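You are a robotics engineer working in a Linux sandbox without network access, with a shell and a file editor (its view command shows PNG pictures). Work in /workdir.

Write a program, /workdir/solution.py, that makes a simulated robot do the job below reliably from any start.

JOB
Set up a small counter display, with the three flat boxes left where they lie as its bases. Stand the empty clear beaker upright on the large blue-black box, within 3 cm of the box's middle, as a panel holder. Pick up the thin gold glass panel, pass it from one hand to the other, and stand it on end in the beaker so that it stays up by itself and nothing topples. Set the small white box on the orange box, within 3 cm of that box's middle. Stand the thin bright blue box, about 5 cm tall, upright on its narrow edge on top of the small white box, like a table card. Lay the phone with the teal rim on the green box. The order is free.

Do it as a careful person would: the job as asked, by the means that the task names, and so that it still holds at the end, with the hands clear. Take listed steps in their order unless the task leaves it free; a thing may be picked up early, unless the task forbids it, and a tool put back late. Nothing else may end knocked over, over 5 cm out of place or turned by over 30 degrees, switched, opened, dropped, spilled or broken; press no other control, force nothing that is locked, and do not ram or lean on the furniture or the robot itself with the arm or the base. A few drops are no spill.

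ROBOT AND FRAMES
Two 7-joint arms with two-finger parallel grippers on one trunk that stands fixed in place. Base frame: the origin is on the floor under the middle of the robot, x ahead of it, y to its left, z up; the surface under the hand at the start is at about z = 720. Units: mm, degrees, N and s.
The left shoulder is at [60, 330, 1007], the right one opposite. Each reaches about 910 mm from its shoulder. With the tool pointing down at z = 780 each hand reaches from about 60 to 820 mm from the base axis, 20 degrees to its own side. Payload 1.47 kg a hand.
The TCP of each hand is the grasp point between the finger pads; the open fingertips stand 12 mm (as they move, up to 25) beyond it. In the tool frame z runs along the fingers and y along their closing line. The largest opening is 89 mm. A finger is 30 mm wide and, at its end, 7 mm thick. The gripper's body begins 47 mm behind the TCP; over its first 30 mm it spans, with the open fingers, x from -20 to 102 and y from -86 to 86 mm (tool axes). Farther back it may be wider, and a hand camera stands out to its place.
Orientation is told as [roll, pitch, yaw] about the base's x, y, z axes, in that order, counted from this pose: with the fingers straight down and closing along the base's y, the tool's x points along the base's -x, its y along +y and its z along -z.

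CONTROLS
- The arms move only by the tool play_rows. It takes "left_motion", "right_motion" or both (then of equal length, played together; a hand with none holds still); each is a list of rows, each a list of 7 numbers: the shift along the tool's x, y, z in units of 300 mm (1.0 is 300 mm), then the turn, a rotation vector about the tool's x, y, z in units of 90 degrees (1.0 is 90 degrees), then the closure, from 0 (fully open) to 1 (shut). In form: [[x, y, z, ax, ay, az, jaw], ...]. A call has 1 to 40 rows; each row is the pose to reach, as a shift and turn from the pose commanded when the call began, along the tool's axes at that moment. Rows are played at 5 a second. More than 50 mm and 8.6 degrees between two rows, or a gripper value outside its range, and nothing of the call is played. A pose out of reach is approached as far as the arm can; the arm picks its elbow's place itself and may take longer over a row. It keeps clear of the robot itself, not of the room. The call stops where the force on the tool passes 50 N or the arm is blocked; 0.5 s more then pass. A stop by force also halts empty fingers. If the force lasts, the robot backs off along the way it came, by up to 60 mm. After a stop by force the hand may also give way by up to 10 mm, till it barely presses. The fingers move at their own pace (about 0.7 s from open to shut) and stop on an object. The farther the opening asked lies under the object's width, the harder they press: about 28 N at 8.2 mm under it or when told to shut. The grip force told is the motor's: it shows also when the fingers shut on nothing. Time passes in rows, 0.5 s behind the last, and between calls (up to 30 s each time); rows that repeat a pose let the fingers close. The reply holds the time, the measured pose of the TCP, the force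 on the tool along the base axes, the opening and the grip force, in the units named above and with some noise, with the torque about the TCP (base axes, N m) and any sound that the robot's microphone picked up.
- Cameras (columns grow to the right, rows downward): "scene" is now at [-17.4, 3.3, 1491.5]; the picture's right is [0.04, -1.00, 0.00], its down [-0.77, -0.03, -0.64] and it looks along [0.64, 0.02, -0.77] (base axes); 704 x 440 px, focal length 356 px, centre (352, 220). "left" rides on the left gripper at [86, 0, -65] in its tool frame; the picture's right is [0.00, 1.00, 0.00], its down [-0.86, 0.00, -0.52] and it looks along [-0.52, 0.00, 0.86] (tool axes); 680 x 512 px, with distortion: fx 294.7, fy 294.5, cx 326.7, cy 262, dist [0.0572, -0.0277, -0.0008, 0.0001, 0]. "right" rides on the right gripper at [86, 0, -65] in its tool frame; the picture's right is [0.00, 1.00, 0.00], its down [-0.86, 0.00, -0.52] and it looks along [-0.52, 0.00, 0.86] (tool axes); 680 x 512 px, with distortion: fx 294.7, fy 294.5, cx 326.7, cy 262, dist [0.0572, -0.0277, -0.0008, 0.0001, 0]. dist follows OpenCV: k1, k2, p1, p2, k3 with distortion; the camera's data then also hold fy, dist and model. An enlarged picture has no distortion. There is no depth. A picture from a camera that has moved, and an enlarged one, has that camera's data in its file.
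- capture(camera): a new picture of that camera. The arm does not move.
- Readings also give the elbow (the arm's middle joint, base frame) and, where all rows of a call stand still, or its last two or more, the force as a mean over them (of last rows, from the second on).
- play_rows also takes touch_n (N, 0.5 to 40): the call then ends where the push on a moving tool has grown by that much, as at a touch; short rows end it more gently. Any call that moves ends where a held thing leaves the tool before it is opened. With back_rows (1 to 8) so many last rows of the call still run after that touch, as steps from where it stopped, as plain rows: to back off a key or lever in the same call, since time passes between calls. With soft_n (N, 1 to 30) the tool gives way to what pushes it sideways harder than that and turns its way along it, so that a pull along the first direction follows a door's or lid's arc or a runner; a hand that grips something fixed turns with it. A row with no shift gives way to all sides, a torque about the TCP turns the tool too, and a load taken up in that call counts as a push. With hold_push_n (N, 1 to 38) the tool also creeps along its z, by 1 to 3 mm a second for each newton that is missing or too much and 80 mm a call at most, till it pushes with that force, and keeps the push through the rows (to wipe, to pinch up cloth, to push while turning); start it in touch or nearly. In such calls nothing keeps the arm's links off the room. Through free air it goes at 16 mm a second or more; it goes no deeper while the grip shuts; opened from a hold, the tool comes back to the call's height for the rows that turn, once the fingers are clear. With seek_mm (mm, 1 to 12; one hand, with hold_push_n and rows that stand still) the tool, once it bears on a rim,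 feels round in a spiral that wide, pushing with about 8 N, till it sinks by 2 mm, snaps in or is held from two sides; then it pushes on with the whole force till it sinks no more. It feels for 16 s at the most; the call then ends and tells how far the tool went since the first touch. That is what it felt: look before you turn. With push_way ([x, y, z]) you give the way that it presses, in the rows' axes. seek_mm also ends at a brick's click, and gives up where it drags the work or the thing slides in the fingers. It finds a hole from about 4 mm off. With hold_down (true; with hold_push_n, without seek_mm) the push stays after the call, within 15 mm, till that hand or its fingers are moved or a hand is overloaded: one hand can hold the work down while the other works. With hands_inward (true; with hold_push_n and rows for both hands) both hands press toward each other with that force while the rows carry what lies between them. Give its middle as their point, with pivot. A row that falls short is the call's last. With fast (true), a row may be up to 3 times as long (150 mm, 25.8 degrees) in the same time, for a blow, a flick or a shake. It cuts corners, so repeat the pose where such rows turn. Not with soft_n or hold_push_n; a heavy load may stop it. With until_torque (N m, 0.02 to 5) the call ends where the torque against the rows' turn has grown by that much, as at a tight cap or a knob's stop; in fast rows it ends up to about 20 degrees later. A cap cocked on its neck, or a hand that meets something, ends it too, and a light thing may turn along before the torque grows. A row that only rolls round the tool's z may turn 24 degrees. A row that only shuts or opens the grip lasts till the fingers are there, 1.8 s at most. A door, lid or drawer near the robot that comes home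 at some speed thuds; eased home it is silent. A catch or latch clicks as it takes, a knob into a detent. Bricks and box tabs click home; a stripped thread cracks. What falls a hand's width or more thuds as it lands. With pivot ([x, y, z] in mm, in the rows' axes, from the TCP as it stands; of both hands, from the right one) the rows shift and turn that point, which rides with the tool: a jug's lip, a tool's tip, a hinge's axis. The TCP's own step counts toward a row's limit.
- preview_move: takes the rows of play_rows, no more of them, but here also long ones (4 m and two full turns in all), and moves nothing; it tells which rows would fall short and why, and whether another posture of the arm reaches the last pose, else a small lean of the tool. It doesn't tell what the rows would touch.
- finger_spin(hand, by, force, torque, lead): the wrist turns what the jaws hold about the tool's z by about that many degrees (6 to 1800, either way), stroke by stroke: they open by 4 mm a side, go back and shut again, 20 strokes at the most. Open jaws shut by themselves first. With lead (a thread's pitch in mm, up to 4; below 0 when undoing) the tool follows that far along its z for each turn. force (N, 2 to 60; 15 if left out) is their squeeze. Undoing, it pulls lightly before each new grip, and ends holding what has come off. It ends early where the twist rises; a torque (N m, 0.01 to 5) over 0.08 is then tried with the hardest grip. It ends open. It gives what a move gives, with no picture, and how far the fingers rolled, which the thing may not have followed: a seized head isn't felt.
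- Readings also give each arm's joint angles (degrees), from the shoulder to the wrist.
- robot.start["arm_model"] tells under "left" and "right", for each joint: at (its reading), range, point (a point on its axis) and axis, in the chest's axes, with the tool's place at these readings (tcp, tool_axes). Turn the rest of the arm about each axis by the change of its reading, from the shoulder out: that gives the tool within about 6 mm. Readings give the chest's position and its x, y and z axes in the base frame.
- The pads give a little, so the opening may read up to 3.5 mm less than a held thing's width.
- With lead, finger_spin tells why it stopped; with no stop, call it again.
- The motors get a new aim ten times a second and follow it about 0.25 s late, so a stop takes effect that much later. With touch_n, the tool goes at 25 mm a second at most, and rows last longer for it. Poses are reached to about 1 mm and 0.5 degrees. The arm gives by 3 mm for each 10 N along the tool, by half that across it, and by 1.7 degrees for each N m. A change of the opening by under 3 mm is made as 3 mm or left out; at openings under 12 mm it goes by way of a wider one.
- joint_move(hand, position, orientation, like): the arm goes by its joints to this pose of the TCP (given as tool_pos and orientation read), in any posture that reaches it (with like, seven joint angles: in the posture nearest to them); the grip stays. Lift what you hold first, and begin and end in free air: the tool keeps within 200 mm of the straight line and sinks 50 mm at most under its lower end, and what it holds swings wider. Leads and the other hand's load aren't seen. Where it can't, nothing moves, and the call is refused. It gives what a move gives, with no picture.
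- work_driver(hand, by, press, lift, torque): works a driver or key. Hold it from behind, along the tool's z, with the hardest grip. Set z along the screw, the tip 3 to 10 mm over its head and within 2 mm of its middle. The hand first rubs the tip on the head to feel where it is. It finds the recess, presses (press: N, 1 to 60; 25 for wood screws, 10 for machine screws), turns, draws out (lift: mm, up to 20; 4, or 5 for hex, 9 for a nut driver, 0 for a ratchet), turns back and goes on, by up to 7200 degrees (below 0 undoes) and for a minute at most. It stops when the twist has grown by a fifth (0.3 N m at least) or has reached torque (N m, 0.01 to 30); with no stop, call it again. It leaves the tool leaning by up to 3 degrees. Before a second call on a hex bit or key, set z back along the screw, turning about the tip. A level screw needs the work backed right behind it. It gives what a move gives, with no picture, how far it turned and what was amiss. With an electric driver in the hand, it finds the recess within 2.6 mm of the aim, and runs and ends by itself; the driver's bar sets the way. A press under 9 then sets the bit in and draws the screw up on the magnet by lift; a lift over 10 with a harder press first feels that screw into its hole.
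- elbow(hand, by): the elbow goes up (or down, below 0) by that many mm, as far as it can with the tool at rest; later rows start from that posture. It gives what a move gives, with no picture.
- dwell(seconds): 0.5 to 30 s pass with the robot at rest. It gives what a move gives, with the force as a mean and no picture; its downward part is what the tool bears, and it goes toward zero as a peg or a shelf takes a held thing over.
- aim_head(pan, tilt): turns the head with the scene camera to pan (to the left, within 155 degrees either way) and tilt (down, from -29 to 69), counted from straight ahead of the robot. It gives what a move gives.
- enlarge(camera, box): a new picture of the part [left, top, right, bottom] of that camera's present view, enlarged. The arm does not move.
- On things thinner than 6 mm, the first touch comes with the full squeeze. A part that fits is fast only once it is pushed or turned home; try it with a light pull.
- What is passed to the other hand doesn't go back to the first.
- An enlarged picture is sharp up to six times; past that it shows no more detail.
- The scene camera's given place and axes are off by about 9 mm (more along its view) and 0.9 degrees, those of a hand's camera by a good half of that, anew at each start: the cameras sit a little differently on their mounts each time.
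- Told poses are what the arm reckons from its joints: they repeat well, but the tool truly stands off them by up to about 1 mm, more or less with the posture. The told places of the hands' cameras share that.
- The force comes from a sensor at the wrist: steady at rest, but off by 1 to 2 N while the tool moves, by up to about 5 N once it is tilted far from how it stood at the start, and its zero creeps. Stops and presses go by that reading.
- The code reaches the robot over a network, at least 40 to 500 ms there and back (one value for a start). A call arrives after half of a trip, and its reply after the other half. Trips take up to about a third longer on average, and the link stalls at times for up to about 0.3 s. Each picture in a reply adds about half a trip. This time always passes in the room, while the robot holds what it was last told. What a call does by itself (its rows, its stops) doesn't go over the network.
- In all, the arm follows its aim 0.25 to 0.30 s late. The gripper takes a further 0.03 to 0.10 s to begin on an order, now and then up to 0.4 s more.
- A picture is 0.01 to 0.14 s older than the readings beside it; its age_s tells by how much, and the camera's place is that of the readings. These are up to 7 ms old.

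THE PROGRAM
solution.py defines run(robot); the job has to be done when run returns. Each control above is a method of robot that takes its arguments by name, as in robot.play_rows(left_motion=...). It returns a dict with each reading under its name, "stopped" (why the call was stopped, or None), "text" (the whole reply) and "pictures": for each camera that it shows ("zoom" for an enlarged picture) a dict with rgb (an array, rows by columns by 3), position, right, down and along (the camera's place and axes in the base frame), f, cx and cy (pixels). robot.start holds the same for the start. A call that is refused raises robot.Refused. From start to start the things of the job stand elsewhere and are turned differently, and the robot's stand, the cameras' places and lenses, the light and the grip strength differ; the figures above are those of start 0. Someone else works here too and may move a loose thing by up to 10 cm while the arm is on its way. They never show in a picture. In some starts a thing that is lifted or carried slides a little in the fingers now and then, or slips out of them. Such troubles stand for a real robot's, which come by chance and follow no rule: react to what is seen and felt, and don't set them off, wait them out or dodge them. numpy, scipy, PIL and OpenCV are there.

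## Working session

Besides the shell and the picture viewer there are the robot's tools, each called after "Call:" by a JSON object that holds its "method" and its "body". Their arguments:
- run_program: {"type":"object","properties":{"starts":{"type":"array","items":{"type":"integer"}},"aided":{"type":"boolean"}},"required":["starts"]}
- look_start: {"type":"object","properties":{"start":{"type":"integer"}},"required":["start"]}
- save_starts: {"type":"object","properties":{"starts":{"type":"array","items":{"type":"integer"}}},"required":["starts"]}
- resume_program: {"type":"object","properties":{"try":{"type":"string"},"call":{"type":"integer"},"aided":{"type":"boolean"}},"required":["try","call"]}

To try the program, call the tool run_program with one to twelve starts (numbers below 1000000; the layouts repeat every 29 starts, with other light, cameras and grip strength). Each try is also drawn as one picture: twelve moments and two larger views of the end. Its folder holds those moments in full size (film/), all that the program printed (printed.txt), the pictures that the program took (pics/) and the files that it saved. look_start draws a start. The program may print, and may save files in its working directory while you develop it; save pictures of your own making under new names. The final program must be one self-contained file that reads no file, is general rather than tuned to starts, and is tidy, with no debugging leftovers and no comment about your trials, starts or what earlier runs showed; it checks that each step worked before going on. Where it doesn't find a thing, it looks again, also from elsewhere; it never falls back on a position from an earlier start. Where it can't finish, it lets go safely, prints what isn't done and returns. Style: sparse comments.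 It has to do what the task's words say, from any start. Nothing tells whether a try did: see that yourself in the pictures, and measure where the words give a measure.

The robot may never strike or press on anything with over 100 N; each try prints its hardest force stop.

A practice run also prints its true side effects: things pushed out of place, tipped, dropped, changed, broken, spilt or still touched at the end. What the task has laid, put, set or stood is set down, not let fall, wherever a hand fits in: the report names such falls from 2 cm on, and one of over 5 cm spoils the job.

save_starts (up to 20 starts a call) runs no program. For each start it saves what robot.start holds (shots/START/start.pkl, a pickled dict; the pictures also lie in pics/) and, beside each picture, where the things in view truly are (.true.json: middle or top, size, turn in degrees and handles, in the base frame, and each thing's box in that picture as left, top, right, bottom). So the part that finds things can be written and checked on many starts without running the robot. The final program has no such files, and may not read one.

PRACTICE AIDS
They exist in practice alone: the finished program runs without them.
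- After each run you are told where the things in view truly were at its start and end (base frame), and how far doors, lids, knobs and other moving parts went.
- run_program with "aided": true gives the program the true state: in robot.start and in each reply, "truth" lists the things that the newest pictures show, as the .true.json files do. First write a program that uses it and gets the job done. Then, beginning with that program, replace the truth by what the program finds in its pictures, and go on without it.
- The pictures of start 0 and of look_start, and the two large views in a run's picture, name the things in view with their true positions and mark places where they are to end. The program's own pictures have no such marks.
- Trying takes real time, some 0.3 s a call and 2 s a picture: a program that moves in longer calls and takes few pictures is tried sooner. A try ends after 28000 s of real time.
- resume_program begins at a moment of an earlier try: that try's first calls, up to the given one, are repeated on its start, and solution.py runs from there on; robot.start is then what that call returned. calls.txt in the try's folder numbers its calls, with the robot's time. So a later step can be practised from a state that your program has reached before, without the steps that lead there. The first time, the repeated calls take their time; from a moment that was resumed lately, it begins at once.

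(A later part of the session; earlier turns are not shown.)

View /workdir/v/m.png

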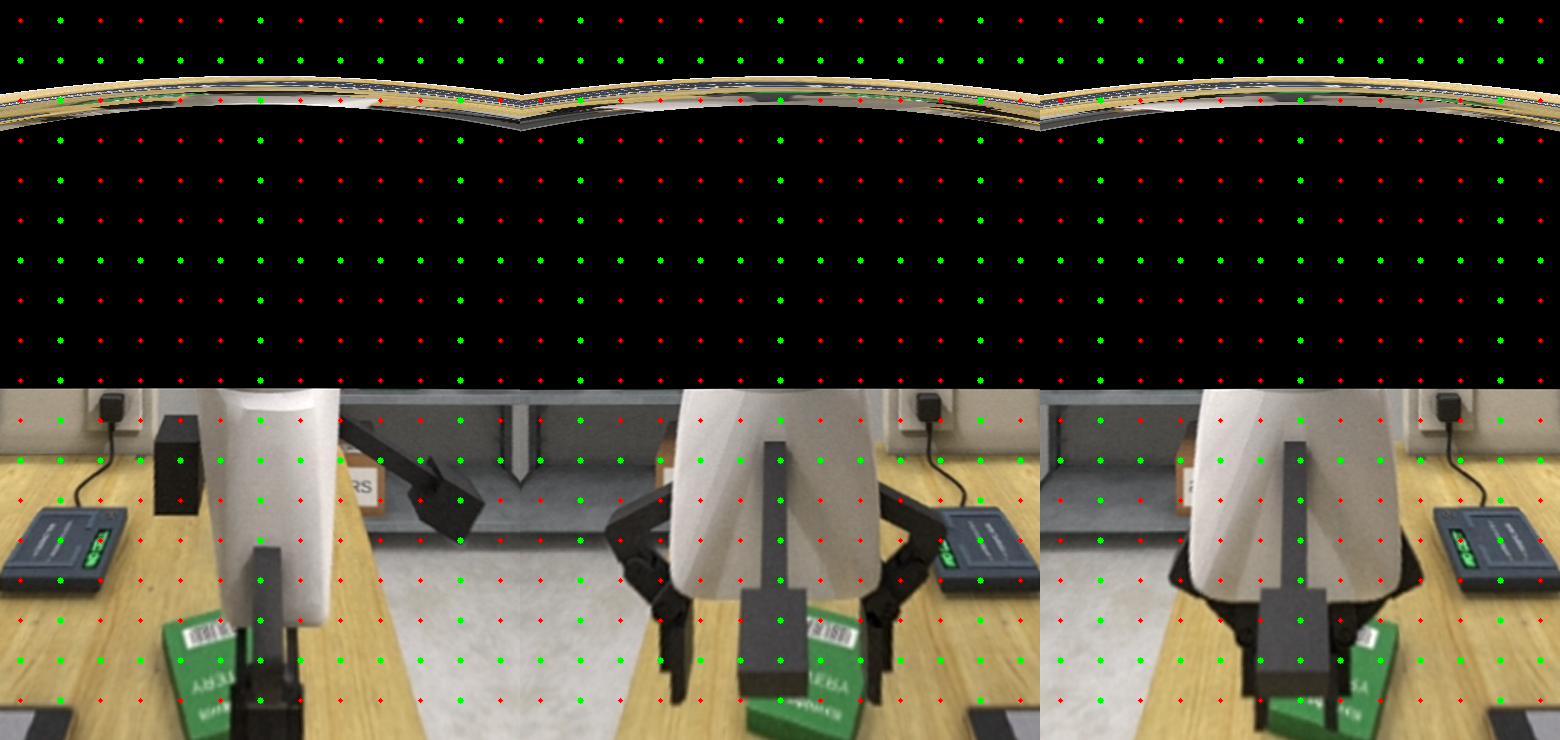

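```bash
mkdir -p /workdir/src; cd /workdir
cat > src/a_geom.py <<'E'
"""Sets up the counter display: beaker with panel, white box with blue card, phone."""
from itertools import product

import cv2
import numpy as np
from scipy.optimize import least_squares
from scipy.spatial.transform import Rotation

TABLE = 720.0
UP = np.array([0.0, 0.0, 1.0])
OPEN = 88.7
SIZES = {
    "dark box": (100, 190, 35), "orange box": (95, 180, 25), "green box": (85, 120, 22),
    "white box": (42, 46, 26), "blue box": (15, 62, 50), "phone": (71, 148, 8),
    "panel": (71, 149, 2), "beaker": (78, 78, 115), "pot": (74, 74, 95),
}
ROUND = ("beaker", "pot")
BEAKER_FLOOR = 4.0


class Trouble(Exception):
    """A step did not go as planned."""


# ---------------------------------------------------------------- geometry

def norm(v):
    return np.linalg.norm(v, axis=-1)


def unit(v):
    return v / np.maximum(norm(v), 1e-9)[..., None]


def dot(a, b):
    return np.sum(a * b, axis=-1)


def across(v, axis):
    return v - axis * dot(v, axis)[..., None]


def shift(x=0.0, y=0.0, z=0.0):
    T = np.eye(4)
    T[:3, 3] = x, y, z
    return T


def turn(x=0.0, y=0.0, z=0.0):
    T = np.eye(4)
    T[:3, :3] = Rotation.from_rotvec([x, y, z], degrees=True).as_matrix()
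    return T


def nudge(v):
    return shift(*v[:3]) @ turn(*v[3:6])


def frame(position, z, x):
    T = shift(*position)
    T[:3, 2] = unit(np.asarray(z, float))
    T[:3, 0] = unit(across(np.asarray(x, float), T[:3, 2]))
    T[:3, 1] = np.cross(T[:3, 2], T[:3, 0])
    return T


def apply(T, points):
    return points @ np.swapaxes(T[..., :3, :3], -1, -2) + T[..., None, :3, 3]


def apart(A, B):
    """Distance and angle between two poses."""
    cosine = (np.sum(A[:3, :3] * B[:3, :3]) - 1) / 2
    return norm(A[:3, 3] - B[:3, 3]), np.degrees(np.arccos(np.clip(cosine, -1, 1)))


def blend(A, B, t):
    rotvec = Rotation.from_matrix(A[:3, :3].T @ B[:3, :3]).as_rotvec(degrees=True)
    return shift(*(t * (B[:3, 3] - A[:3, 3]))) @ A @ turn(*(t * rotvec))


def block(x, y, z, step=10.0):
    """Points on the surface of a box given by its three ranges."""
    axes = [np.linspace(a, b, int(np.ceil(abs(b - a) / step)) + 1) for a, b in (x, y, z)]
    points = np.array(list(product(*axes)))
    return points[((points == points.min(0)) | (points == points.max(0))).any(1)]


DOWN = turn(y=180)
inverse = np.linalg.inv


class Thing:
    def __init__(self, name, pose):
        self.name, self.pose = name, pose
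        self.size = np.array(SIZES[name], float)

    @property
    def centre(self):
        return self.pose[:3, 3]

    @property
    def height(self):
        return np.abs(self.pose[2, :3]) @ self.size

    @property
    def top(self):
        return self.centre[2] + self.height / 2

    @property
    def foot(self):
        return self.centre[2] - self.height / 2

    @property
    def upright(self):
        return abs(self.pose[2, 2]) > 0.95

    def hull(self):
        half = self.size / 2
        if self.name in ROUND:
            angles = np.linspace(0, 2 * np.pi, 20, endpoint=False)
            return np.array([[half[0] * np.cos(a), half[0] * np.sin(a), z]
                             for a in angles for z in (-half[2], 0, half[2])])
        return block(*zip(-half, half), step=25)

    def offset_from(self, other):
        return norm(self.centre[:2] - other.centre[:2])

    def rests_on(self, base, within):
        return abs(self.foot - base.top) < 6 and self.offset_from(base) < within


E
cat > src/b_arm.py <<'E'
# ---------------------------------------------------------------- arms

def tip_length(gap):
    """How far the fingertips stand beyond the TCP; the linkage carries them forward as it shuts."""
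    return np.sqrt(55.0 ** 2 - (gap / 2 - 9) ** 2) - 30.0


def finger_points(gap):
    tip, y = tip_length(gap), gap / 2
    one = np.vstack([block((-15, 15), (y, y + 7), (tip - 14, tip)),
                     block((-15, 15), (y, y + 14), (tip - 50, tip - 18), 16)])
    return np.vstack([one, one * [1, -1, 1]])


def body_points(gap):
    knuckle = 53 + 0.38 * gap
    link = np.array([[x, y, z] for x in (-15, 15) for y, z in
                     zip(np.linspace(gap / 2 + 20, knuckle, 4), np.linspace(-34, -62, 4))])
    wrist = [[48 * np.cos(a), 48 * np.sin(a), z] for a in np.arange(10) * np.pi / 5
             for z in (-130, -170, -210, -250)]
    return np.vstack([link, link * [1, -1, 1], wrist,
                      block((-26, 26), (-50, 50), (-100, -47), 20),
                      block((-55, -35), (-15, 15), (-120, -72), 30),
                      block((70, 104), (-15, 15), (-85, -47), 20)])


class Arm:
    UPPER, FORE, OFFSET, TOOL = 297.7, 351.2, 76.0, 247.0
    SPAN, ROLL = 634.0, 150.0

    def __init__(self, robot, readings, side):
        self.robot, self.readings, self.side = robot, readings, side
        self.sign = 1 if side == "left" else -1
        self.shoulder = np.add(readings["chest position"], readings["arm_model"][side]["point"][0])
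        self.opening = OPEN
        self.load = None
        self.in_hand = None

    def read(self, name):
        return self.readings[f"{self.side}_{name}"]

    @property
    def pose(self):
        T = shift(*self.read("tool_pos"))
        T[:3, :3] = Rotation.from_euler("xyz", self.read("orientation"), degrees=True).as_matrix()
        return T @ DOWN

    @property
    def gap(self):
        return self.read("finger_gap")

    def wrist(self, position, z):
        """Shoulder-to-wrist span, direction of the wrist offset and wrist bend, with the elbow up."""
        centre = position - self.TOOL * z
        back = self.shoulder - centre
        inward = unit(across(back, z))
        span = norm(back - self.OFFSET * inward)
        for _ in range(3):
            line = self.OFFSET * inward - back
            length = np.clip(norm(line), 100, self.UPPER + self.FORE - 1)
            line = unit(line)
            slope = np.arccos((length ** 2 + self.FORE ** 2 - self.UPPER ** 2) / (2 * length * self.FORE))
            slope = (slope + np.radians(12.7))[..., None]
            fore = line * np.cos(slope) - unit(across(UP, line)) * np.sin(slope)
            inward = -unit(across(fore, z))
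        bend = np.degrees(np.arctan2(dot(np.cross(fore, z), np.cross(UP, line)) * 0 + norm(np.cross(fore, z)), dot(fore, z)))
        folded = dot(inward, back) < 0
        return span, inward, np.where(folded, -bend, bend)

    def posture(self, T):
        span, inward, bend = self.wrist(T[..., :3, 3], T[..., :3, 2])
        roll = self.sign * np.degrees(np.arctan2(-dot(inward, T[..., :3, 1]), -dot(inward, T[..., :3, 0])))
        return span, roll, bend

    def strain(self, T):
        """Cost of holding these poses; infinite where the arm cannot."""
        span, roll, bend = self.posture(T)
        cost = np.maximum(span - 610, 0) / 12 + np.maximum(abs(roll) - 135, 0) / 15 + np.maximum(40 - bend, 0) / 10
        return np.where((span < self.SPAN) & (span > 230) & (abs(roll) < self.ROLL + 12) & (bend > 20), cost, np.inf)

    def pose_at(self, position, z, roll):
        inward = self.wrist(position, z)[1]
        return frame(position, z, -inward) @ turn(z=-self.sign * roll)

    def pulled_in(self, position, z):
        position = np.array(position, float)
        for _ in range(40):
            excess = self.wrist(position, z)[0] - self.SPAN
            if excess < 0.1:
                break
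            position += max(excess, 1) * unit(across(self.shoulder - position, UP))
        return position

    def route(self, goal, height):
        """Poses up to the height, across and down to the goal, the wrist rolling the way it can."""
        start = self.pose
        first, last = self.posture(start)[1], self.posture(goal)[1]
        first += 360 * np.round((self.read("joint angles")[6] - first) / 360)
        a, b = start[:3, 3], goal[:3, 3]
        high_a, high_b = ([p[0], p[1], max(p[2], height)] for p in (a, b))
        path = []
        for p, q, t0, t1 in ((a, high_a, 0, 0), (high_a, high_b, 0, 1), (high_b, b, 1, 1)):
            p, q = np.array(p), np.array(q)
            count = norm(q - p) / 20 + (t1 - t0) * (abs(last - first) + apart(start, goal)[1]) / 15
            for s in np.linspace(0, 1, int(np.ceil(count)) + 1)[1:]:
                t = t0 + s * (t1 - t0)
                z = unit(start[:3, 2] * (1 - t) + goal[:3, 2] * t)
                path.append(self.pose_at(self.pulled_in(p + s * (q - p), z), z, first + t * (last - first)))
        return path[:-1] + [goal]

    def call(self, poses, **options):
        base, rows = inverse(self.pose), []
        for T in poses:
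            step = base @ T
            rotvec = Rotation.from_matrix(step[:3, :3]).as_rotvec(degrees=True)
            rows.append([*(step[:3, 3] / 300).tolist(), *(rotvec / 90).tolist(), float(1 - self.opening / OPEN)])
        reply = self.robot.play_rows(**{f"{self.side}_motion": rows}, **options)
        self.readings.update(reply)
        return reply["stopped"]

    def follow(self, path, pace=1.0, **options):
        """Plays the path with eased ends. Returns why it was stopped, or None."""
        path = [self.pose] + list(path)
        steps = [max(d / 44, a / 7.5, 1e-6) / pace for d, a in (apart(A, B) for A, B in zip(path, path[1:]))]
        marks = np.concatenate([[0], np.cumsum(steps)])
        count = int(np.ceil(marks[-1])) + (0 if options else 2)
        speed = np.ones(count) if options else np.minimum(np.minimum(np.arange(count), np.arange(count)[::-1]) + 1, 3)
        poses = []
        for mark in np.cumsum(speed) / speed.sum() * marks[-1]:
            k = min(np.searchsorted(marks, mark) - 1, len(steps) - 1)
            poses.append(blend(path[k], path[k + 1], (mark - marks[k]) / steps[k]))
        while poses:
            count = next((k for k, T in enumerate(poses[:40]) if apart(self.pose, T)[1] > 168), 40)
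            chunk, poses = poses[:count], poses[count:]
            stopped = self.call(chunk, **options)
            if stopped:
                return stopped
            distance, angle = apart(self.pose, chunk[-1])
            if distance > 5.5 or (poses and angle > 1.0):
                if not poses or distance > 12 or angle > 4:
                    return "fell short"
                return self.follow([chunk[-1]] + poses, pace, **options)
        return None

    def move(self, path, pace=1.0):
        stopped = self.follow(path, pace)
        if stopped:
            raise Trouble(f"the {self.side} arm stopped: {stopped}")

    def feel(self, goal, step, force=3.5):
        """Moves toward the goal in short rows; tells whether something was touched."""
        stopped = self.follow([goal], step / 44, touch_n=force)
        if stopped and "touch" not in stopped:
            raise Trouble(f"the {self.side} arm stopped: {stopped}")
        return bool(stopped)

    def set_opening(self, opening, rows=1):
        """Drives the fingers to an opening, over several rows for a gentle pace."""
        stages = np.linspace(self.gap, np.clip(opening, 0, OPEN), rows + 1)[1:]
        self.opening = stages[-1]
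        motion = [[0.0] * 6 + [float(np.clip(1 - gap / OPEN, 0, 1))] for gap in [*stages, stages[-1]]]
        self.readings.update(self.robot.play_rows(**{f"{self.side}_motion": motion}))

    def holds(self):
        return self.gap > self.opening + 1.5 and self.read("gripper_force") > 5


E
python3 - <<'E'
import pickle,sys
src=open('/workdir/src/a_geom.py').read()+open('/workdir/src/b_arm.py').read()
exec(src)
np.set_printoptions(precision=1,suppress=True)
for s in (0,5,7,17):
    d=pickle.load(open(f'/workdir/shots/{s}/start.pkl','rb'))
    for h in ('left','right'):
        a=Arm(None,d,h); sp,roll,bend=a.posture(a.pose); print(h,sp,roll,bend,d[h+'_joint angles'][5:],apart(a.pose,a.pose_at(a.pose[:3,3],a.pose[:3,2],roll)))
d['left_tool_pos']=[479.3, 130.1, 1059.5]; d['left_orientation']=[-0.3, 59.8, 89.7]; a=Arm(None,d,'left'); print(a.posture(a.pose),'actual 60.8,-105.7')
d['right_tool_pos']=[480.3, -149.8, 920.2]; d['right_orientation']=[0,0,-90]; a=Arm(None,d,'right'); print(a.posture(a.pose),'actual 55.1,-67.1')
print(len(finger_points(80)),len(body_points(80)))
E
```

```text
left 438.5257357920558 -155.52448599418074 93.9853229737132 [97.2, -135.9] (np.float64(0.0), np.float64(0.0))
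right 495.498485898886 -145.4822072716131 92.84630666120101 [93.0, -140.6] (np.float64(0.0), np.float64(1.7075472925031877e-06))
left 447.41316292420925 -165.99221595697225 89.35662777468696 [99.4, -134.6] (np.float64(0.0), np.float64(0.0))
right 494.64804350482785 -144.07051171459202 90.76899392518757 [90.7, -141.6] (np.float64(0.0), np.float64(0.0))
left 417.8253648715067 -160.49289133786135 76.80539435999312 [79.9, -143.7] (np.float64(0.0), np.float64(0.0))
right 439.29336875661386 -147.03822052660954 83.1662140702081 [83.6, -140.0] (np.float64(0.0), np.float64(0.0))
left 452.01602920644893 -167.1200598005536 91.3238582953176 [96.5, -144.1] (np.float64(0.0), np.float64(1.2074182697257333e-06))
right 482.12804454577906 -148.68879482646412 76.31424386462632 [76.2, -148.9] (np.float64(0.0), np.float64(0.0))
(np.float64(381.2172525336138), np.float64(-115.16654375121522), array(75.9)) actual 60.8,-105.7
(np.float64(413.50253963514473), np.float64(-66.78824560846442), array(55.2)) actual 55.1,-67.1
84 174
```

```bash
cd /workdir; python3 - <<'E'
s=open('src/b_arm.py').read()
s=s.replace("np.arctan2(dot(np.cross(fore, z), np.cross(UP, line)) * 0 + norm(np.cross(fore, z)), dot(fore, z))","np.arctan2(norm(np.cross(fore, z)), dot(fore, z))")
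open('src/b_arm.py','w').write(s)
E
cat > src/c_plan.py <<'E'
# ---------------------------------------------------------------- free space and grasps

CELL, CORNER, GRID = 4.0, np.array([100.0, -800.0]), (250, 400)
HOVER = 70.0
GRIP_DEPTH = {"phone": 10, "white box": 20, "blue box": 32, "beaker": 40, "panel": 16}


def cells(points):
    index = np.clip(np.round((points[..., :2] - CORNER) / CELL).astype(int), 0, np.subtract(GRID, 1))
    return index[..., 0], index[..., 1]


def disc(radius):
    return cv2.getStructuringElement(cv2.MORPH_ELLIPSE, (2 * int(radius) + 1,) * 2)


def footprint(thing, margin=0):
    mask = np.zeros(GRID, np.uint8)
    outline = np.stack(cells(apply(thing.pose, thing.hull()))[::-1], 1).astype(np.int32)
    cv2.fillConvexPoly(mask, cv2.convexHull(outline), 1)
    return cv2.dilate(mask, disc(margin / CELL)) > 0


class Heights:
    """A height map of obstacles that tells how far poses keep from them."""
    RADII = (0, 4, 8, 12, 20, 32)

    def __init__(self, heights):
        self.maps = [cv2.dilate(heights.astype(np.float32), disc(r / CELL)) for r in self.RADII]

    def clearance(self, poses, points):
        world = apply(poses, points)
        index, z = cells(world), world[..., 2]
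        best = np.clip(z - self.maps[0][index], -20, 40)
        for radius, heights in zip(self.RADII[1:], self.maps[1:]):
            best = np.minimum(best, np.hypot(radius - 2, np.maximum(z - heights[index], 0)))
        return best.min(-1)


class Space:
    """Known things are hard obstacles; the clutter map errs on the tall side, so it only costs."""

    def __init__(self, things, clutter):
        heights = np.zeros(GRID)
        for thing in things:
            heights = np.maximum(heights, footprint(thing) * thing.top)
        self.known, self.clutter = Heights(heights), Heights(clutter)

    def cost(self, poses, points):
        known, clutter = self.known.clearance(poses, points), self.clutter.clearance(poses, points)
        cost = (np.maximum(24 - known, 0) / 7) ** 2 + (np.maximum(12 - clutter, 0) / 8) ** 2
        return np.where(known > 3, cost, np.inf)

    def hand_cost(self, poses, gap, floor):
        body = body_points(gap)
        low = apply(poses, body)[..., 2].min(-1) - floor
        cost = self.cost(poses, np.vstack([body, finger_points(gap)])) + (np.maximum(20 - low, 0) / 5) ** 2
        return np.where(low > 8, cost, np.inf)


class Grasp:
    def __init__(self, pose, in_hand, width, cost, on_floor=False):
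        self.pose, self.in_hand, self.width, self.cost, self.on_floor = pose, in_hand, width, cost, on_floor
        self.opening = min(width + 34, OPEN)


def closing_lines(thing):
    """Directions across which a thing fits the jaws, with its width and its length beside them."""
    axes = thing.pose[:3, :3].T
    if thing.name in ROUND and thing.upright:
        return [(turn(z=a)[:3, 0], thing.size[0], 0) for a in range(0, 360, 15)]
    level = np.argsort(abs(axes[:, 2]))[:2]
    return [(sign * axes[a], thing.size[a], thing.size[b])
            for a, b in (level, level[::-1]) for sign in (1, -1) if thing.size[a] < 80]


def grasps(thing, floor, slides, leans=(0, 10, 20, 30, 38, 46)):
    """Grips from above. A twisted one lets the closing jaws turn the thing into line."""
    pad = np.array(list(product(np.arange(-15, 15.1), np.arange(-36, 0.1))))
    upward = thing.pose[:3, np.argmax(abs(thing.pose[2, :3]))]
    upward = upward * np.sign(upward[2])
    twists = (0,) if thing.name in ROUND else (0, -4, 4, -8, 8)
    skews = (0, -3, 3, -6, 6) if thing.foot > floor + 30 else (0,)
    found = []
    for (line, width, length), lean in product(closing_lines(thing), sorted({*leans, *(-a for a in leans)})):
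        base = frame(thing.centre, -upward, np.cross(line, -upward))
        sine, cosine = np.sin(np.radians(lean)), np.cos(np.radians(lean))
        lowest = floor + 1 + 15 * abs(sine)
        tip = max(thing.top - GRIP_DEPTH[thing.name] * cosine, lowest)
        along, depth = pad[:, 0] * cosine + pad[:, 1] * sine, pad[:, 1] * cosine - pad[:, 0] * sine
        touching = abs(tip - depth - thing.centre[2]) < thing.height / 2 + 0.5
        reach_in = shift(-along[touching].mean(), 0, thing.centre[2] - tip) @ turn(y=lean) @ shift(z=-tip_length(width))
        for (slide, slide_cost), skew, twist in product(slides, skews, twists):
            contact = base @ shift(slide)
            square = contact @ turn(x=skew) @ reach_in
            cost = slide_cost + (lean / 22) ** 2 + (skew / 3) ** 2 + (twist / 3.5) ** 2
            found.append(Grasp(contact @ turn(z=twist) @ inverse(contact) @ square, inverse(square) @ thing.pose,
                               width, cost, tip == lowest))
    return found


def reach_cost(arm, poses, rise=HOVER):
    return arm.strain(poses) + arm.strain(shift(z=rise) @ poses) / 2


def rank_grasps(arm, candidates, space, floor, keep=40):
    """The cheapest grasps that this arm can make, as (cost, grasp)."""
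    poses = np.array([g.pose for g in candidates])
    cost = np.array([g.cost for g in candidates]) + reach_cost(arm, poses)
    for opening in {g.opening for g in candidates}:
        rows = [k for k in np.argsort(cost)[:900] if np.isfinite(cost[k]) and candidates[k].opening == opening]
        if rows:
            cost[rows] += space.hand_cost(poses[rows], opening, floor) - 1000
    return [(cost[k] + 1000, candidates[k]) for k in np.argsort(cost)[:keep] if cost[k] < 0]


class Spots:
    """Poses in which a thing may be set down, with their costs."""

    def __init__(self, thing, poses, costs, space, floor):
        self.space, self.floor = space, floor
        costs = np.array(costs) + space.cost(np.array(poses), thing.hull())
        keep = [k for k in np.argsort(costs)[:400] if np.isfinite(costs[k])]
        self.poses, self.costs = np.array(poses)[keep], costs[keep]

    def best(self, arm, in_hand, width):
        """The cost and the thing's pose for the best spot, held like this."""
        tools = self.poses @ inverse(in_hand)
        cost = self.costs + reach_cost(arm, tools)
        rows = [k for k in np.argsort(cost)[:60] if np.isfinite(cost[k])]
        if not rows:
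            return np.inf, None
        cost = cost[rows] + self.space.hand_cost(tools[rows], min(width + 20, OPEN), self.floor)
        return cost.min(), self.poses[rows[np.argmin(cost)]]


E
cat > src/d_truth.py <<'E'
# ---------------------------------------------------------------- seeing (true state, for practice)
import pickle
TRUE = {"screen box": "dark box", "back cover box": "orange box", "battery box": "green box", "wipes box": "white box",
        "blue flux box": "blue box", "teal phone": "phone", "gold glass back": "panel", "clear water beaker": "beaker"}


class Eyes:
    def __init__(self, robot, readings, arms):
        self.robot, self.readings, self.arms = robot, readings, arms
        self.things, self.log, self.last = {}, [], {}
        self.clutter = np.zeros(GRID)
        self.take(robot.start.get("truth", []), "start")
        c = self.things["panel"].centre
        self.things["pot"] = Thing("pot", shift(c[0], c[1], TABLE + 47.5))
        self.clutter[cells(np.array([c[0] + 110, 0]))[0]:, cells(np.array([0, c[1] + 440]))[1]:] = 880

    def take(self, truth, tag):
        for t in truth:
            key = (t["centre"], t["yaw"], t["tilt"])
            if self.last.get(t["name"], key) != key:
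                print("   truth", tag, t["name"], key, t["foot_top_z"])
            self.last[t["name"]] = key
            if t["name"] in TRUE:
                name = TRUE[t["name"]]
                if any(a.load is not None and a.load.name == name for a in self.arms.values()):
                    continue
                pose = shift(*t["centre"]) @ turn(z=t["yaw"] - (90 if name == "panel" else 0))
                pose[2, 3] = np.mean(t["foot_top_z"])
                if name in self.things:
                    self.things[name].pose = pose
                else:
                    self.things[name] = Thing(name, pose)

    def look(self, camera, tag, box=None):
        reply = self.robot.capture(camera=camera) if box is None else self.robot.enlarge(camera=camera, box=box)
        picture = dict(list(reply["pictures"].values())[0])
        picture["rgb"] = cv2.imencode(".png", picture["rgb"])[1]
        self.log.append(dict(camera=camera, tag=tag, picture=picture, truth=reply.get("truth"), box=box,
                             readings={k: v for k, v in self.readings.items() if k not in ("pictures", "text", "truth")},
                             loads={s: (a.load.name, a.in_hand) for s, a in self.arms.items() if a.load}))
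        self.take(reply.get("truth", []), tag)

    def save(self):
        pickle.dump(self.log, open("log.pkl", "wb"))


E
cat > src/e_aided.py <<'E'
# ---------------------------------------------------------------- the job

class Job:
    def __init__(self, robot):
        self.robot, self.readings = robot, dict(robot.start)
        self.arms = {side: Arm(robot, self.readings, side) for side in ("left", "right")}
        self.eyes = Eyes(robot, self.readings, self.arms)
        self.things = self.eyes.things

    def say(self, *words):
        print(f"[{self.readings['t']:.0f}]", *words)

    def state(self, arm, tag):
        span, roll, bend = arm.posture(arm.pose)
        self.say(tag, arm.side, arm.read("tool_pos"), arm.read("orientation"), "gap", arm.gap, "grip", arm.read("gripper_force"),
                 "F", arm.read("contact_force"), "M", arm.read("moment"), f"span {span:.0f} roll {roll:.0f}/{arm.read('joint angles')[6]}",
                 self.readings["stopped"], self.readings.get("sound", ""))

    def space(self, *without):
        held = [arm.load.name for arm in self.arms.values() if arm.load]
        return Space([t for t in self.things.values() if t.name not in (*without, *held)], self.eyes.clutter)

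    def travel(self, arm, goal, opening=None):
        space = self.space()
        if opening is not None:
            arm.opening = opening
        gap = max(arm.gap, arm.opening)
        points = np.vstack([finger_points(gap), body_points(gap)])
        if arm.load:
            points = np.vstack([points, apply(arm.in_hand, arm.load.hull())])
        ends = np.array([arm.pose, goal])
        wanted = [min(28, h.clearance(ends, points).min() - 1) for h in (space.known, space.clutter)]
        for height in np.arange(min(ends[:, 2, 3]), 1200, 30):
            path = arm.route(goal, height)
            poses = np.array(path)
            if (apply(poses, points)[..., 2].min() > min(TABLE + 35, apply(ends, points)[..., 2].min() - 1) and
                    all(h.clearance(poses, points).min() >= w for h, w in zip((space.known, space.clutter), wanted))):
                break
        arm.move(path, 0.7 if arm.load else 1.0)

    def park(self, arm):
        goal = shift(380, arm.sign * 440, 1040) @ turn(z=arm.sign * 90) @ DOWN
        if apart(arm.pose, goal)[0] > 20:
            self.travel(arm, goal, OPEN)

    def other(self, arm):
        return self.arms["right" if arm.side == "left" else "left"]

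    def survey(self):
        self.readings.update(self.robot.aim_head(pan=0, tilt=50))
        for arm in self.arms.values():
            self.park(self.other(arm))
            s = arm.sign
            for position, yaw, lean in (((420, 130, 1010), 0, 0), ((560, 40, 980), 90, 12), ((640, 200, 980), 180, 20),
                                        ((520, 330, 1000), 270, 0))[::-1 if s < 0 else 1]:
                goal = shift(position[0], s * position[1], position[2]) @ turn(y=-lean) @ turn(z=s * yaw) @ DOWN
                self.travel(arm, goal)
                self.eyes.look(arm.side, "survey")
                self.state(arm, "survey")
            self.park(arm)
        self.eyes.look("scene", "survey")
        self.eyes.look("scene", "survey", [150, 80, 554, 332])

    def spots_on(self, thing, base, period=90):
        heading = np.degrees(np.arctan2(base.pose[1, 0], base.pose[0, 0]))
        poses, costs = [], []
        for yaw in range(0, 360, 15):
            poses.append(shift(*base.centre[:2], base.top + thing.size[2] / 2) @ turn(z=heading + yaw))
            costs.append(0 if thing.name in ROUND else min(yaw % period, -yaw % period) / 15)
        below = [t.name for t in self.things.values() if t.top < base.top + 1 and t.offset_from(base) < 40]
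        return Spots(thing, poses, costs, self.space(thing.name, *below), base.top)

    def spots_between(self, thing):
        poses, costs = [], []
        for x, y, yaw in product(range(500, 700, 25), range(-200, 0, 25), range(0, 360, 30)):
            poses.append(shift(x, y, TABLE + thing.size[2] / 2) @ turn(z=yaw))
            costs.append(norm(np.subtract((x, y), self.beaker_home)) / 30)
        return Spots(thing, poses, costs, self.space(thing.name), TABLE)

    def choose(self, thing, candidates, rate, arms=None):
        space, best = self.space(thing.name), (np.inf, None, None)
        for arm in arms or self.arms.values():
            for cost, grasp in rank_grasps(arm, candidates, space, TABLE):
                if cost < best[0]:
                    cost += rate(arm, grasp)
                    if cost < best[0]:
                        best = cost, arm, grasp
        return best

    def pick(self, thing, plan):
        for _ in range(4):
            cost, arm, grasp = plan()
            if arm is None:
                raise Trouble(f"no way to take the {thing.name}")
            self.say("pick", thing.name, arm.side, f"cost {cost:.1f} own {grasp.cost:.1f}")
            seen = thing.pose.copy()
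            self.park(self.other(arm))
            self.travel(arm, shift(z=HOVER) @ grasp.pose, grasp.opening)
            self.eyes.look(arm.side, "hover " + thing.name)
            if apart(seen, thing.pose)[0] < 5:
                break
        goal = grasp.pose
        arm.move([shift(z=GRIP_DEPTH[thing.name] + 6) @ goal])
        if arm.feel(goal, 5):
            self.state(arm, "touched early")
            raise Trouble("touched early")
        if grasp.on_floor:
            advance = (tip_length(grasp.width) - tip_length(arm.gap)) * abs(goal[2, 2])
            touched = arm.feel(shift(z=-advance - 5) @ goal, 1.5, 3)
            self.state(arm, f"floor {touched} expected {goal[2, 3] - advance - 1:.1f}")
            goal = shift(z=arm.pose[2, 3] + advance + 1 - goal[2, 3]) @ goal
            arm.move([goal])
        self.eyes.look(arm.side, "around " + thing.name)
        arm.set_opening(grasp.width - 9, 4)
        self.state(arm, "gripped")
        if not arm.holds():
            raise Trouble("missed")
        arm.load, arm.in_hand = thing, grasp.in_hand
        arm.move([shift(z=50) @ arm.pose], 0.4)
        self.state(arm, "lifted")
        self.eyes.look(arm.side, "lifted " + thing.name)
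        return arm, grasp

    def place(self, arm, width, spots):
        thing = arm.load
        for _ in range(3):
            cost, pose = spots().best(arm, arm.in_hand, width)
            goal = pose @ inverse(arm.in_hand)
            if apart(arm.pose, shift(z=40) @ goal)[0] < 3:
                break
            self.travel(arm, shift(z=40) @ goal)
            self.eyes.look(arm.side, "over " + thing.name)
            self.state(arm, "over")
        self.eyes.look("scene", "over " + thing.name)
        touched = arm.feel(shift(z=4) @ goal, 4) or arm.feel(shift(z=-8) @ goal, 1.2, 3)
        self.state(arm, f"down {touched} expected {goal[2, 3]:.1f}")
        arm.set_opening(width + 20, 3)
        thing.pose, arm.load = pose, None
        arm.move([shift(z=HOVER) @ arm.pose], 0.6)
        self.eyes.look(arm.side, "left " + thing.name)

    def put(self, name, base):
        thing = self.things[name]
        slides = [(s, (s / 14) ** 2) for s in ((0, -12, 12, -24, 24, -36, 36) if name == "phone" else (0,))]
        for _ in range(2):
            spots = [lambda: self.spots_on(thing, self.things[base], 180 if name == "phone" else 90)]

            def plan():
                candidates = [g for g in grasps(thing, TABLE, slides) if name != "blue box" or g.width < 20]
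                s = spots[0]()
                return self.choose(thing, candidates, lambda arm, g: s.best(arm, g.in_hand, g.width)[0])

            direct = plan()[0] < 12 or name != "phone"
            if not direct:
                spots[0] = lambda: self.spots_between(thing)
            arm, grasp = self.pick(thing, plan)
            self.place(arm, grasp.width, spots[0])
            if direct:
                return

    def insertion(self, arm, in_hand, end):
        beaker = self.things["beaker"]
        poses = np.array([shift(*beaker.centre[:2], beaker.foot + BEAKER_FLOOR + 74.5) @ turn(z=yaw) @ turn(x=90 * end)
                          for yaw in range(0, 360, 15)])
        tools = poses @ inverse(in_hand)
        cost = reach_cost(arm, tools, 140) + self.space("beaker", "panel").hand_cost(tools, OPEN, TABLE)
        return cost.min(), poses[np.argmin(cost)]

    def handover(self, giver, in_hand):
        taker, panel, space = self.other(giver), self.things["panel"], self.space("panel")
        end = -np.sign(inverse(in_hand)[1, 3] + inverse(in_hand)[1, 2] * 5)
        places = np.array([shift(x, y, z) @ turn(z=yaw) @ turn(y=roll) @ turn(x=rise) @ turn(z=90 - 90 * end)
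                           for x, y, z, yaw, rise, roll in product((420, 480, 540), range(-150, 151, 75), (880, 930, 980, 1030),
                                                                   np.array([-20, 0, 20]) + (180 if giver.side == "left" else 0),
                                                                   (0, 15, 30, 45), (0,))])
        gives = places @ inverse(in_hand)
        give_cost = giver.strain(gives) + (places[:, 2, 3] - 880) / 100 + (1 + gives[:, 2, 2]) * 4
        best = np.inf, None, None
        for flip, lean in product((0, 180), (0, -15, 15)):
            hold = frame((0, end * 63, 0), (0, -end, 0), (0, 0, 1)) @ turn(z=flip) @ turn(y=lean) @ shift(z=15 - tip_length(71))
            takes = places @ hold
            cost = give_cost + taker.strain(takes) + taker.strain(takes @ shift(z=-60)) + (1 + takes[:, 2, 2]) * 4
            cost += (lean / 15) ** 2 + self.insertion(taker, inverse(hold), end)[0]
            rows = [k for k in np.argsort(cost)[:200] if np.isfinite(cost[k])]
            if rows:
                cost = cost[rows] + space.hand_cost(gives[rows], OPEN, TABLE) + space.hand_cost(takes[rows], OPEN, TABLE)
                cost += space.hand_cost(takes[rows] @ shift(z=-60), OPEN, TABLE) + space.cost(places[rows], panel.hull())
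                if cost.min() < best[0]:
                    best = cost.min(), places[rows[np.argmin(cost)]], hold
        return (*best, end)

    def stand_panel(self):
        panel, beaker = self.things["panel"], self.things["beaker"]

        def plan():
            candidates = grasps(panel, TABLE, [(s, c) for s, c in ((-42, 0), (42, 0), (-50, 0.5), (50, 0.5))])
            candidates = [g for g in candidates if (g.pose @ [0, 0, 5, 1])[1] < panel.centre[1]]
            return self.choose(panel, candidates, lambda arm, g: 0, [self.arms["right"]])

        giver, grasp = self.pick(panel, plan)
        taker = self.other(giver)
        cost, place, hold, end = self.handover(giver, giver.in_hand)
        self.say("handover", cost, np.round(place[:3], 2).tolist())
        self.travel(giver, place @ inverse(giver.in_hand))
        self.state(giver, "offering")
        self.eyes.look(giver.side, "offer")
        place = giver.pose @ giver.in_hand
        self.travel(taker, place @ hold @ shift(z=-60), OPEN)
        self.eyes.look(taker.side, "offered")
        taker.move([place @ hold @ shift(z=-35)])
        touched = taker.feel(place @ hold, 5)
        self.state(taker, f"around {touched}")
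        self.eyes.look(taker.side, "around offered")
        taker.set_opening(71 - 9, 4)
        self.state(taker, "taken")
        self.state(giver, "taken")
        giver.set_opening(OPEN, 2)
        taker.load, taker.in_hand, giver.load = panel, inverse(taker.pose) @ place, None
        giver.move([giver.pose @ shift(z=-70)])
        self.eyes.look(taker.side, "taken")
        self.park(giver)
        for _ in range(2):
            pose = self.insertion(taker, taker.in_hand, end)[1]
            goal = pose @ inverse(taker.in_hand)
            self.travel(taker, shift(z=135) @ goal)
            self.eyes.look(taker.side, "over beaker")
        self.eyes.look("scene", "over beaker")
        self.state(taker, "over beaker")
        for z, step in ((100, 3), (60, 5), (25, 5), (5, 4), (-8, 1.2)):
            touched = taker.feel(shift(z=z) @ goal, step, 3)
            self.state(taker, f"in {touched} left {taker.pose[2, 3] - goal[2, 3]:.1f}")
            self.eyes.look(taker.side, "inserting")
            if touched:
                break
        taker.set_opening(OPEN, 3)
        panel.pose, taker.load = pose, None
        taker.move([shift(z=60) @ taker.pose], 0.6)
        self.eyes.look(taker.side, "left panel")
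        panel.pose = pose
        self.things["beaker"].size[2] = 115 + 2 * 40

    def run(self):
        self.survey()
        self.beaker_home = self.things["beaker"].centre[:2].copy()
        for step in (lambda: self.put("beaker", "dark box"), self.stand_panel, lambda: self.put("phone", "green box"),
                     lambda: self.put("white box", "orange box"), lambda: self.put("blue box", "white box")):
            try:
                step()
            except Trouble as trouble:
                self.say("TROUBLE", trouble)
                print(self.readings["text"])
                for arm in self.arms.values():
                    self.eyes.look(arm.side, "trouble")
                    self.state(arm, "trouble")
                    if arm.load and arm.holds():
                        return
                    if arm.pose[2, 3] < 1000:
                        arm.set_opening(OPEN)
                        arm.load = None
                        arm.follow([shift(z=60) @ arm.pose])
                self.eyes.look("scene", "trouble")
        for arm in self.arms.values():
            self.park(arm)
        self.eyes.look("scene", "end")
        self.eyes.look("scene", "end", [150, 80, 554, 332])
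        for arm in self.arms.values():
            self.eyes.look(arm.side, "end")


def run(robot):
    job = Job(robot)
    try:
        job.run()
    finally:
        job.eyes.save()
E
cat src/a_geom.py src/b_arm.py src/c_plan.py src/d_truth.py src/e_aided.py > solution.py
cat > fake.py <<'E'
import pickle,json,glob,sys,time
import numpy as np
import solution as S
from scipy.spatial.transform import Rotation
class Fake:
    def __init__(s,n):
        s.start=pickle.load(open(f'shots/{n}/start.pkl','rb')); d={}
        for f in glob.glob(f'shots/{n}/pics/*.true.json'):
            for t in json.load(open(f))['things']: d[t['name']]=t
        s.start['truth']=list(d.values()); s.st=dict(s.start); s.arms={h:S.Arm(None,s.st,h) for h in ('left','right')}
    def aim_head(s,**k): return {}
    def capture(s,**k): return {'pictures':{'a':{'rgb':np.zeros((4,4,3),np.uint8)}}}
    enlarge=capture
    def play_rows(s,left_motion=None,right_motion=None,**k):
        h='left' if left_motion else 'right'; rows=left_motion or right_motion; a=s.arms[h]; T0=a.pose; prev=T0
        assert len(rows)<=40
        for r in rows:
            T=T0@S.shift(*np.array(r[:3])*300)@S.turn(*np.array(r[3:6])*90); d,an=S.apart(prev,T); assert d<=50 and an<=8.6,(d,an); prev=T
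            sp,roll,bend=a.posture(T)
            if sp>640 or abs(roll)>172 or bend<12: print('  !! limit',h,np.round(T[:3,3]),sp,roll,bend)
        s.st[h+'_tool_pos']=T[:3,3].round(1).tolist(); s.st[h+'_orientation']=Rotation.from_matrix((T@S.DOWN)[:3,:3]).as_euler('xyz',degrees=True).round(1).tolist()
        s.st[h+'_joint angles']=[0]*6+[round(float(roll))]; s.st[h+'_finger_gap']=round(min(88.7,(1-r[6])*88.7+7),1); s.st[h+'_gripper_force']=20
        s.st['t']+=len(rows)*.2+.6
        return dict(s.st)
for n in map(int,sys.argv[1:]):
    t=time.time(); print('== start',n); S.run(Fake(n)); print('cpu',time.time()-t)
E
python3 fake.py 0 | cut -c1-220
```

```text
== start 0
[5] survey left [420.0, 130.0, 1010.0] [-0.0, -0.0, 0.0] gap 88.7 grip 20 F [0.0, 0.0, 0.0] M [0.0, 0.0, 0.0] span 419 roll -151/-151 None 
[9] survey left [560.0, 40.0, 980.0] [-12.0, -0.0, 90.0] gap 88.7 grip 20 F [0.0, 0.0, 0.0] M [0.0, 0.0, 0.0] span 501 roll -54/-54 None 
[12] survey left [640.0, 200.0, 980.0] [0.0, 20.0, 180.0] gap 88.7 grip 20 F [0.0, 0.0, 0.0] M [0.0, 0.0, 0.0] span 476 roll 18/18 None 
[16] survey left [520.0, 330.0, 1000.0] [0.0, 0.0, -90.0] gap 88.7 grip 20 F [0.0, 0.0, 0.0] M [0.0, 0.0, 0.0] span 453 roll 90/90 None 
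[29] survey right [520.0, -330.0, 1000.0] [0.0, -0.0, 90.0] gap 88.7 grip 20 F [0.0, 0.0, 0.0] M [0.0, 0.0, 0.0] span 453 roll 90/90 None 
[33] survey right [640.0, -200.0, 980.0] [0.0, 20.0, 180.0] gap 88.7 grip 20 F [0.0, 0.0, 0.0] M [0.0, 0.0, 0.0] span 476 roll 18/18 None 
[36] survey right [560.0, -40.0, 980.0] [12.0, -0.0, -90.0] gap 88.7 grip 20 F [0.0, 0.0, 0.0] M [0.0, 0.0, 0.0] span 501 roll -54/-54 None 
[40] survey right [420.0, -130.0, 1010.0] [-0.0, 0.0, 0.0] gap 88.7 grip 20 F [0.0, 0.0, 0.0] M [0.0, 0.0, 0.0] span 419 roll -151/-151 None 
[43] pick beaker left cost 0.0 own 0.0
[54] gripped left [490.0, -150.0, 811.1] [0.0, -0.0, -105.0] gap 76.0 grip 20 F [0.0, 0.0, 0.0] M [0.0, 0.0, 0.0] span 571 roll 123/123 None 
[56] lifted left [490.0, -150.0, 861.1] [0.0, -0.0, -105.0] gap 76.0 grip 20 F [0.0, 0.0, 0.0] M [0.0, 0.0, 0.0] span 577 roll 123/123 None 
[62] over left [503.0, 10.0, 886.1] [0.0, -0.0, 136.0] gap 76.0 grip 20 F [0.0, 0.0, 0.0] M [0.0, 0.0, 0.0] span 487 roll -8/-8 None 
[67] down False expected 846.1 left [503.0, 10.0, 838.1] [0.0, 0.0, 136.0] gap 76.0 grip 20 F [0.0, 0.0, 0.0] M [0.0, 0.0, 0.0] span 477 roll -8/-8 None 
[70] pick panel right cost 2.2 own 0.8
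[84] gripped right [730.0, -93.3, 819.1] [0.0, -20.0, 90.0] gap 69.0 grip 20 F [0.0, 0.0, 0.0] M [0.0, 0.0, 0.0] span 612 roll 93/93 None 
[86] lifted right [730.0, -93.3, 869.1] [-0.0, -20.0, 90.0] gap 69.0 grip 20 F [0.0, 0.0, 0.0] M [0.0, 0.0, 0.0] span 618 roll 96/96 None 
[86] handover 3.428849561253842 [[1.0, 0.0, 0.0, 420.0], [0.0, 0.87, -0.5, -150.0], [0.0, 0.5, 0.87, 880.0]]
[90] offering right [420.0, -189.0, 861.0] [-0.0, -50.0, 90.0] gap 69.0 grip 20 F [0.0, 0.0, 0.0] M [0.0, 0.0, 0.0] span 288 roll 41/41 None 
[96] around False left [420.0, -92.7, 913.1] [-0.0, 60.0, 90.0] gap 88.7 grip 20 F [0.0, 0.0, 0.0] M [0.0, 0.0, 0.0] span 349 roll -132/-132 None 
[98] taken left [420.0, -92.7, 913.1] [-0.0, 60.0, 90.0] gap 69.0 grip 20 F [0.0, 0.0, 0.0] M [0.0, 0.0, 0.0] span 349 roll -132/-132 None 
[98] taken right [420.0, -189.0, 861.0] [-0.0, -50.0, 90.0] gap 69.0 grip 20 F [0.0, 0.0, 0.0] M [0.0, 0.0, 0.0] span 288 roll 41/41 None 
[113] over beaker left [503.0, 10.0, 1034.7] [0.0, 0.0, 90.0] gap 69.0 grip 20 F [0.0, 0.0, 0.0] M [0.0, 0.0, 0.0] span 545 roll -54/-54 None 
[116] in False left 100.0 left [503.0, 10.0, 999.7] [0.0, 0.0, 90.0] gap 69.0 grip 20 F [0.0, 0.0, 0.0] M [0.0, 0.0, 0.0] span 528 roll -54/-54 None 
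[118] in False left 60.0 left [503.0, 10.0, 959.7] [0.0, 0.0, 90.0] gap 69.0 grip 20 F [0.0, 0.0, 0.0] M [0.0, 0.0, 0.0] span 511 roll -54/-54 None 
[121] in False left 25.0 left [503.0, 10.0, 924.7] [0.0, 0.0, 90.0] gap 69.0 grip 20 F [0.0, 0.0, 0.0] M [0.0, 0.0, 0.0] span 498 roll -54/-54 None 
[122] in False left 5.0 left [503.0, 10.0, 904.7] [0.0, 0.0, 90.0] gap 69.0 grip 20 F [0.0, 0.0, 0.0] M [0.0, 0.0, 0.0] span 492 roll -54/-54 None 
[125] in False left -8.0 left [503.0, 10.0, 891.7] [0.0, 0.0, 90.0] gap 69.0 grip 20 F [0.0, 0.0, 0.0] M [0.0, 0.0, 0.0] span 489 roll -54/-54 None 
[128] pick phone right cost 5.6 own 5.0
[141] floor False expected 738.8 right [722.5, 65.0, 734.8] [0.0, 38.0, 167.0] gap 88.7 grip 20 F [0.0, 0.0, 0.0] M [0.0, 0.0, 0.0] span 608 roll 87/87 None 
[144] gripped right [722.5, 65.0, 740.6] [0.0, 38.0, 167.0] gap 69.0 grip 20 F [0.0, 0.0, 0.0] M [0.0, 0.0, 0.0] span 607 roll 87/87 None 
[145] lifted right [722.5, 65.0, 790.6] [0.0, 38.0, 167.0] gap 69.0 grip 20 F [0.0, 0.0, 0.0] M [0.0, 0.0, 0.0] span 601 roll 83/83 None 
[150] over right [509.7, -348.1, 806.6] [-0.0, 38.0, 110.0] gap 69.0 grip 20 F [0.0, 0.0, 0.0] M [0.0, 0.0, 0.0] span 341 roll 132/132 None 
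[156] down False expected 766.6 right [509.7, -348.1, 758.6] [0.0, 38.0, 110.0] gap 69.0 grip 20 F [0.0, 0.0, 0.0] M [0.0, 0.0, 0.0] span 345 roll 140/140 None 
[159] pick white box left cost 0.2 own 0.2
[173] gripped left [651.6, 269.5, 749.6] [0.0, -10.0, -164.0] gap 40.0 grip 20 F [0.0, 0.0, 0.0] M [0.0, 0.0, 0.0] span 560 roll 18/18 None 
[174] lifted left [651.6, 269.5, 799.6] [0.0, -10.0, -164.0] gap 40.0 grip 20 F [0.0, 0.0, 0.0] M [0.0, 0.0, 0.0] span 562 roll 19/19 None 
[177] over left [434.6, 334.7, 814.6] [0.0, -10.0, -155.0] gap 40.0 grip 20 F [0.0, 0.0, 0.0] M [0.0, 0.0, 0.0] span 345 roll 19/19 None 
[182] down False expected 774.6 left [434.6, 334.7, 766.6] [0.0, -10.0, -155.0] gap 40.0 grip 20 F [0.0, 0.0, 0.0] M [0.0, 0.0, 0.0] span 339 roll 18/18 None 
[185] pick blue box left cost 0.2 own 0.2
[192] gripped left [604.9, 388.7, 763.1] [0.0, -10.0, -142.0] gap 13.0 grip 20 F [0.0, 0.0, 0.0] M [0.0, 0.0, 0.0] span 510 roll 26/26 None 
[194] lifted left [604.9, 388.7, 813.1] [0.0, -10.0, -142.0] gap 13.0 grip 20 F [0.0, 0.0, 0.0] M [0.0, 0.0, 0.0] span 513 roll 27/27 None 
[196] over left [434.0, 334.5, 854.1] [0.0, -10.0, -155.0] gap 13.0 grip 20 F [0.0, 0.0, 0.0] M [0.0, 0.0, 0.0] span 354 roll 19/19 None 
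[201] down False expected 814.1 left [434.0, 334.5, 806.1] [0.0, -10.0, -155.0] gap 13.0 grip 20 F [0.0, 0.0, 0.0] M [0.0, 0.0, 0.0] span 343 roll 18/18 None 
cpu 1.829094409942627
```

Call:
{"method": "run_program", "body": {"starts": [0], "aided": true}}

```text
start 0: the program crashed; ended at 7 s after 4 calls; force stops 0; side effects: none; picture: runs/006_start0/film.png
truly, at the start (base frame, mm): clear water beaker middle [490.0, -150.0, 778.0], turned 90.0 degrees; screen box middle [503.0, 10.0, 737.0], turned -29.0 degrees; gold glass back middle [730.0, -50.0, 816.0], turned 90.0 degrees; wipes box middle [650.0, 269.0, 733.0], turned -74.0 degrees; back cover box middle [433.0, 334.0, 732.0], turned 25.0 degrees; blue flux box middle [604.0, 388.0, 745.0], turned -52.0 degrees; teal phone middle [735.0, 63.0, 724.0], turned -99.0 degrees; battery box middle [514.0, -360.0, 731.0], turned 20.0 degrees
truly, at the end (base frame, mm): clear water beaker middle [490.0, -150.0, 778.0], turned 90.0 degrees; screen box middle [503.0, 10.0, 737.0], turned -29.0 degrees; gold glass back middle [730.0, -50.0, 816.0], turned 90.0 degrees; wipes box middle [650.0, 269.0, 733.0], turned -74.0 degrees; back cover box middle [433.0, 334.0, 732.0], turned 25.0 degrees; blue flux box middle [604.0, 388.0, 745.0], turned -52.0 degrees; teal phone middle [735.0, 63.0, 724.0], turned -99.0 degrees; battery box middle [514.0, -360.0, 731.0], turned 20.0 degrees; cotton bud pot middle [730.0, -50.0, 767.0], turned 90.0 degrees; charge key middle [666.0, -575.0, 742.0], slid to -0.0 (shut 0.0, open 2.0)
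truly, parts that move: charge key slides from 0 (shut) to 2 (open) mm: -0 at the start, -0 to -0 on the way, -0 at the end
Traceback (most recent call last):
  File "solution.py", line 754, in run
    job.run()
    ~~~~~~~^^
  File "solution.py", line 724, in run
    self.survey()
    ~~~~~~~~~~~^^
  File "solution.py", line 539, in survey
    self.eyes.look(arm.side, "survey")
    ~~~~~~~~~~~~~~^^^^^^^^^^^^^^^^^^^^
  File "solution.py", line 476, in look
    self.take(reply.get("truth", []), tag)
    ~~~~~~~~~^^^^^^^^^^^^^^^^^^^^^^^^^^^^^
  File "solution.py", line 454, in take
    key = (t["centre"], t["yaw"], t["tilt"])
                        ~^^^^^^^
KeyError: 'yaw'
```

```bash
cd /workdir; sed -i 's/key = (t\["centre"\], t\["yaw"\], t\["tilt"\])/key = (t.get("centre"), t.get("yaw"), t.get("tilt"))/; s/t\["name"\], key, t\["foot_top_z"\])/t["name"], key, t.get("foot_top_z"))/' src/d_truth.py; cat src/a_geom.py src/b_arm.py src/c_plan.py src/d_truth.py src/e_aided.py > solution.py; wc -l solution.py
```

```text
756 solution.py
```

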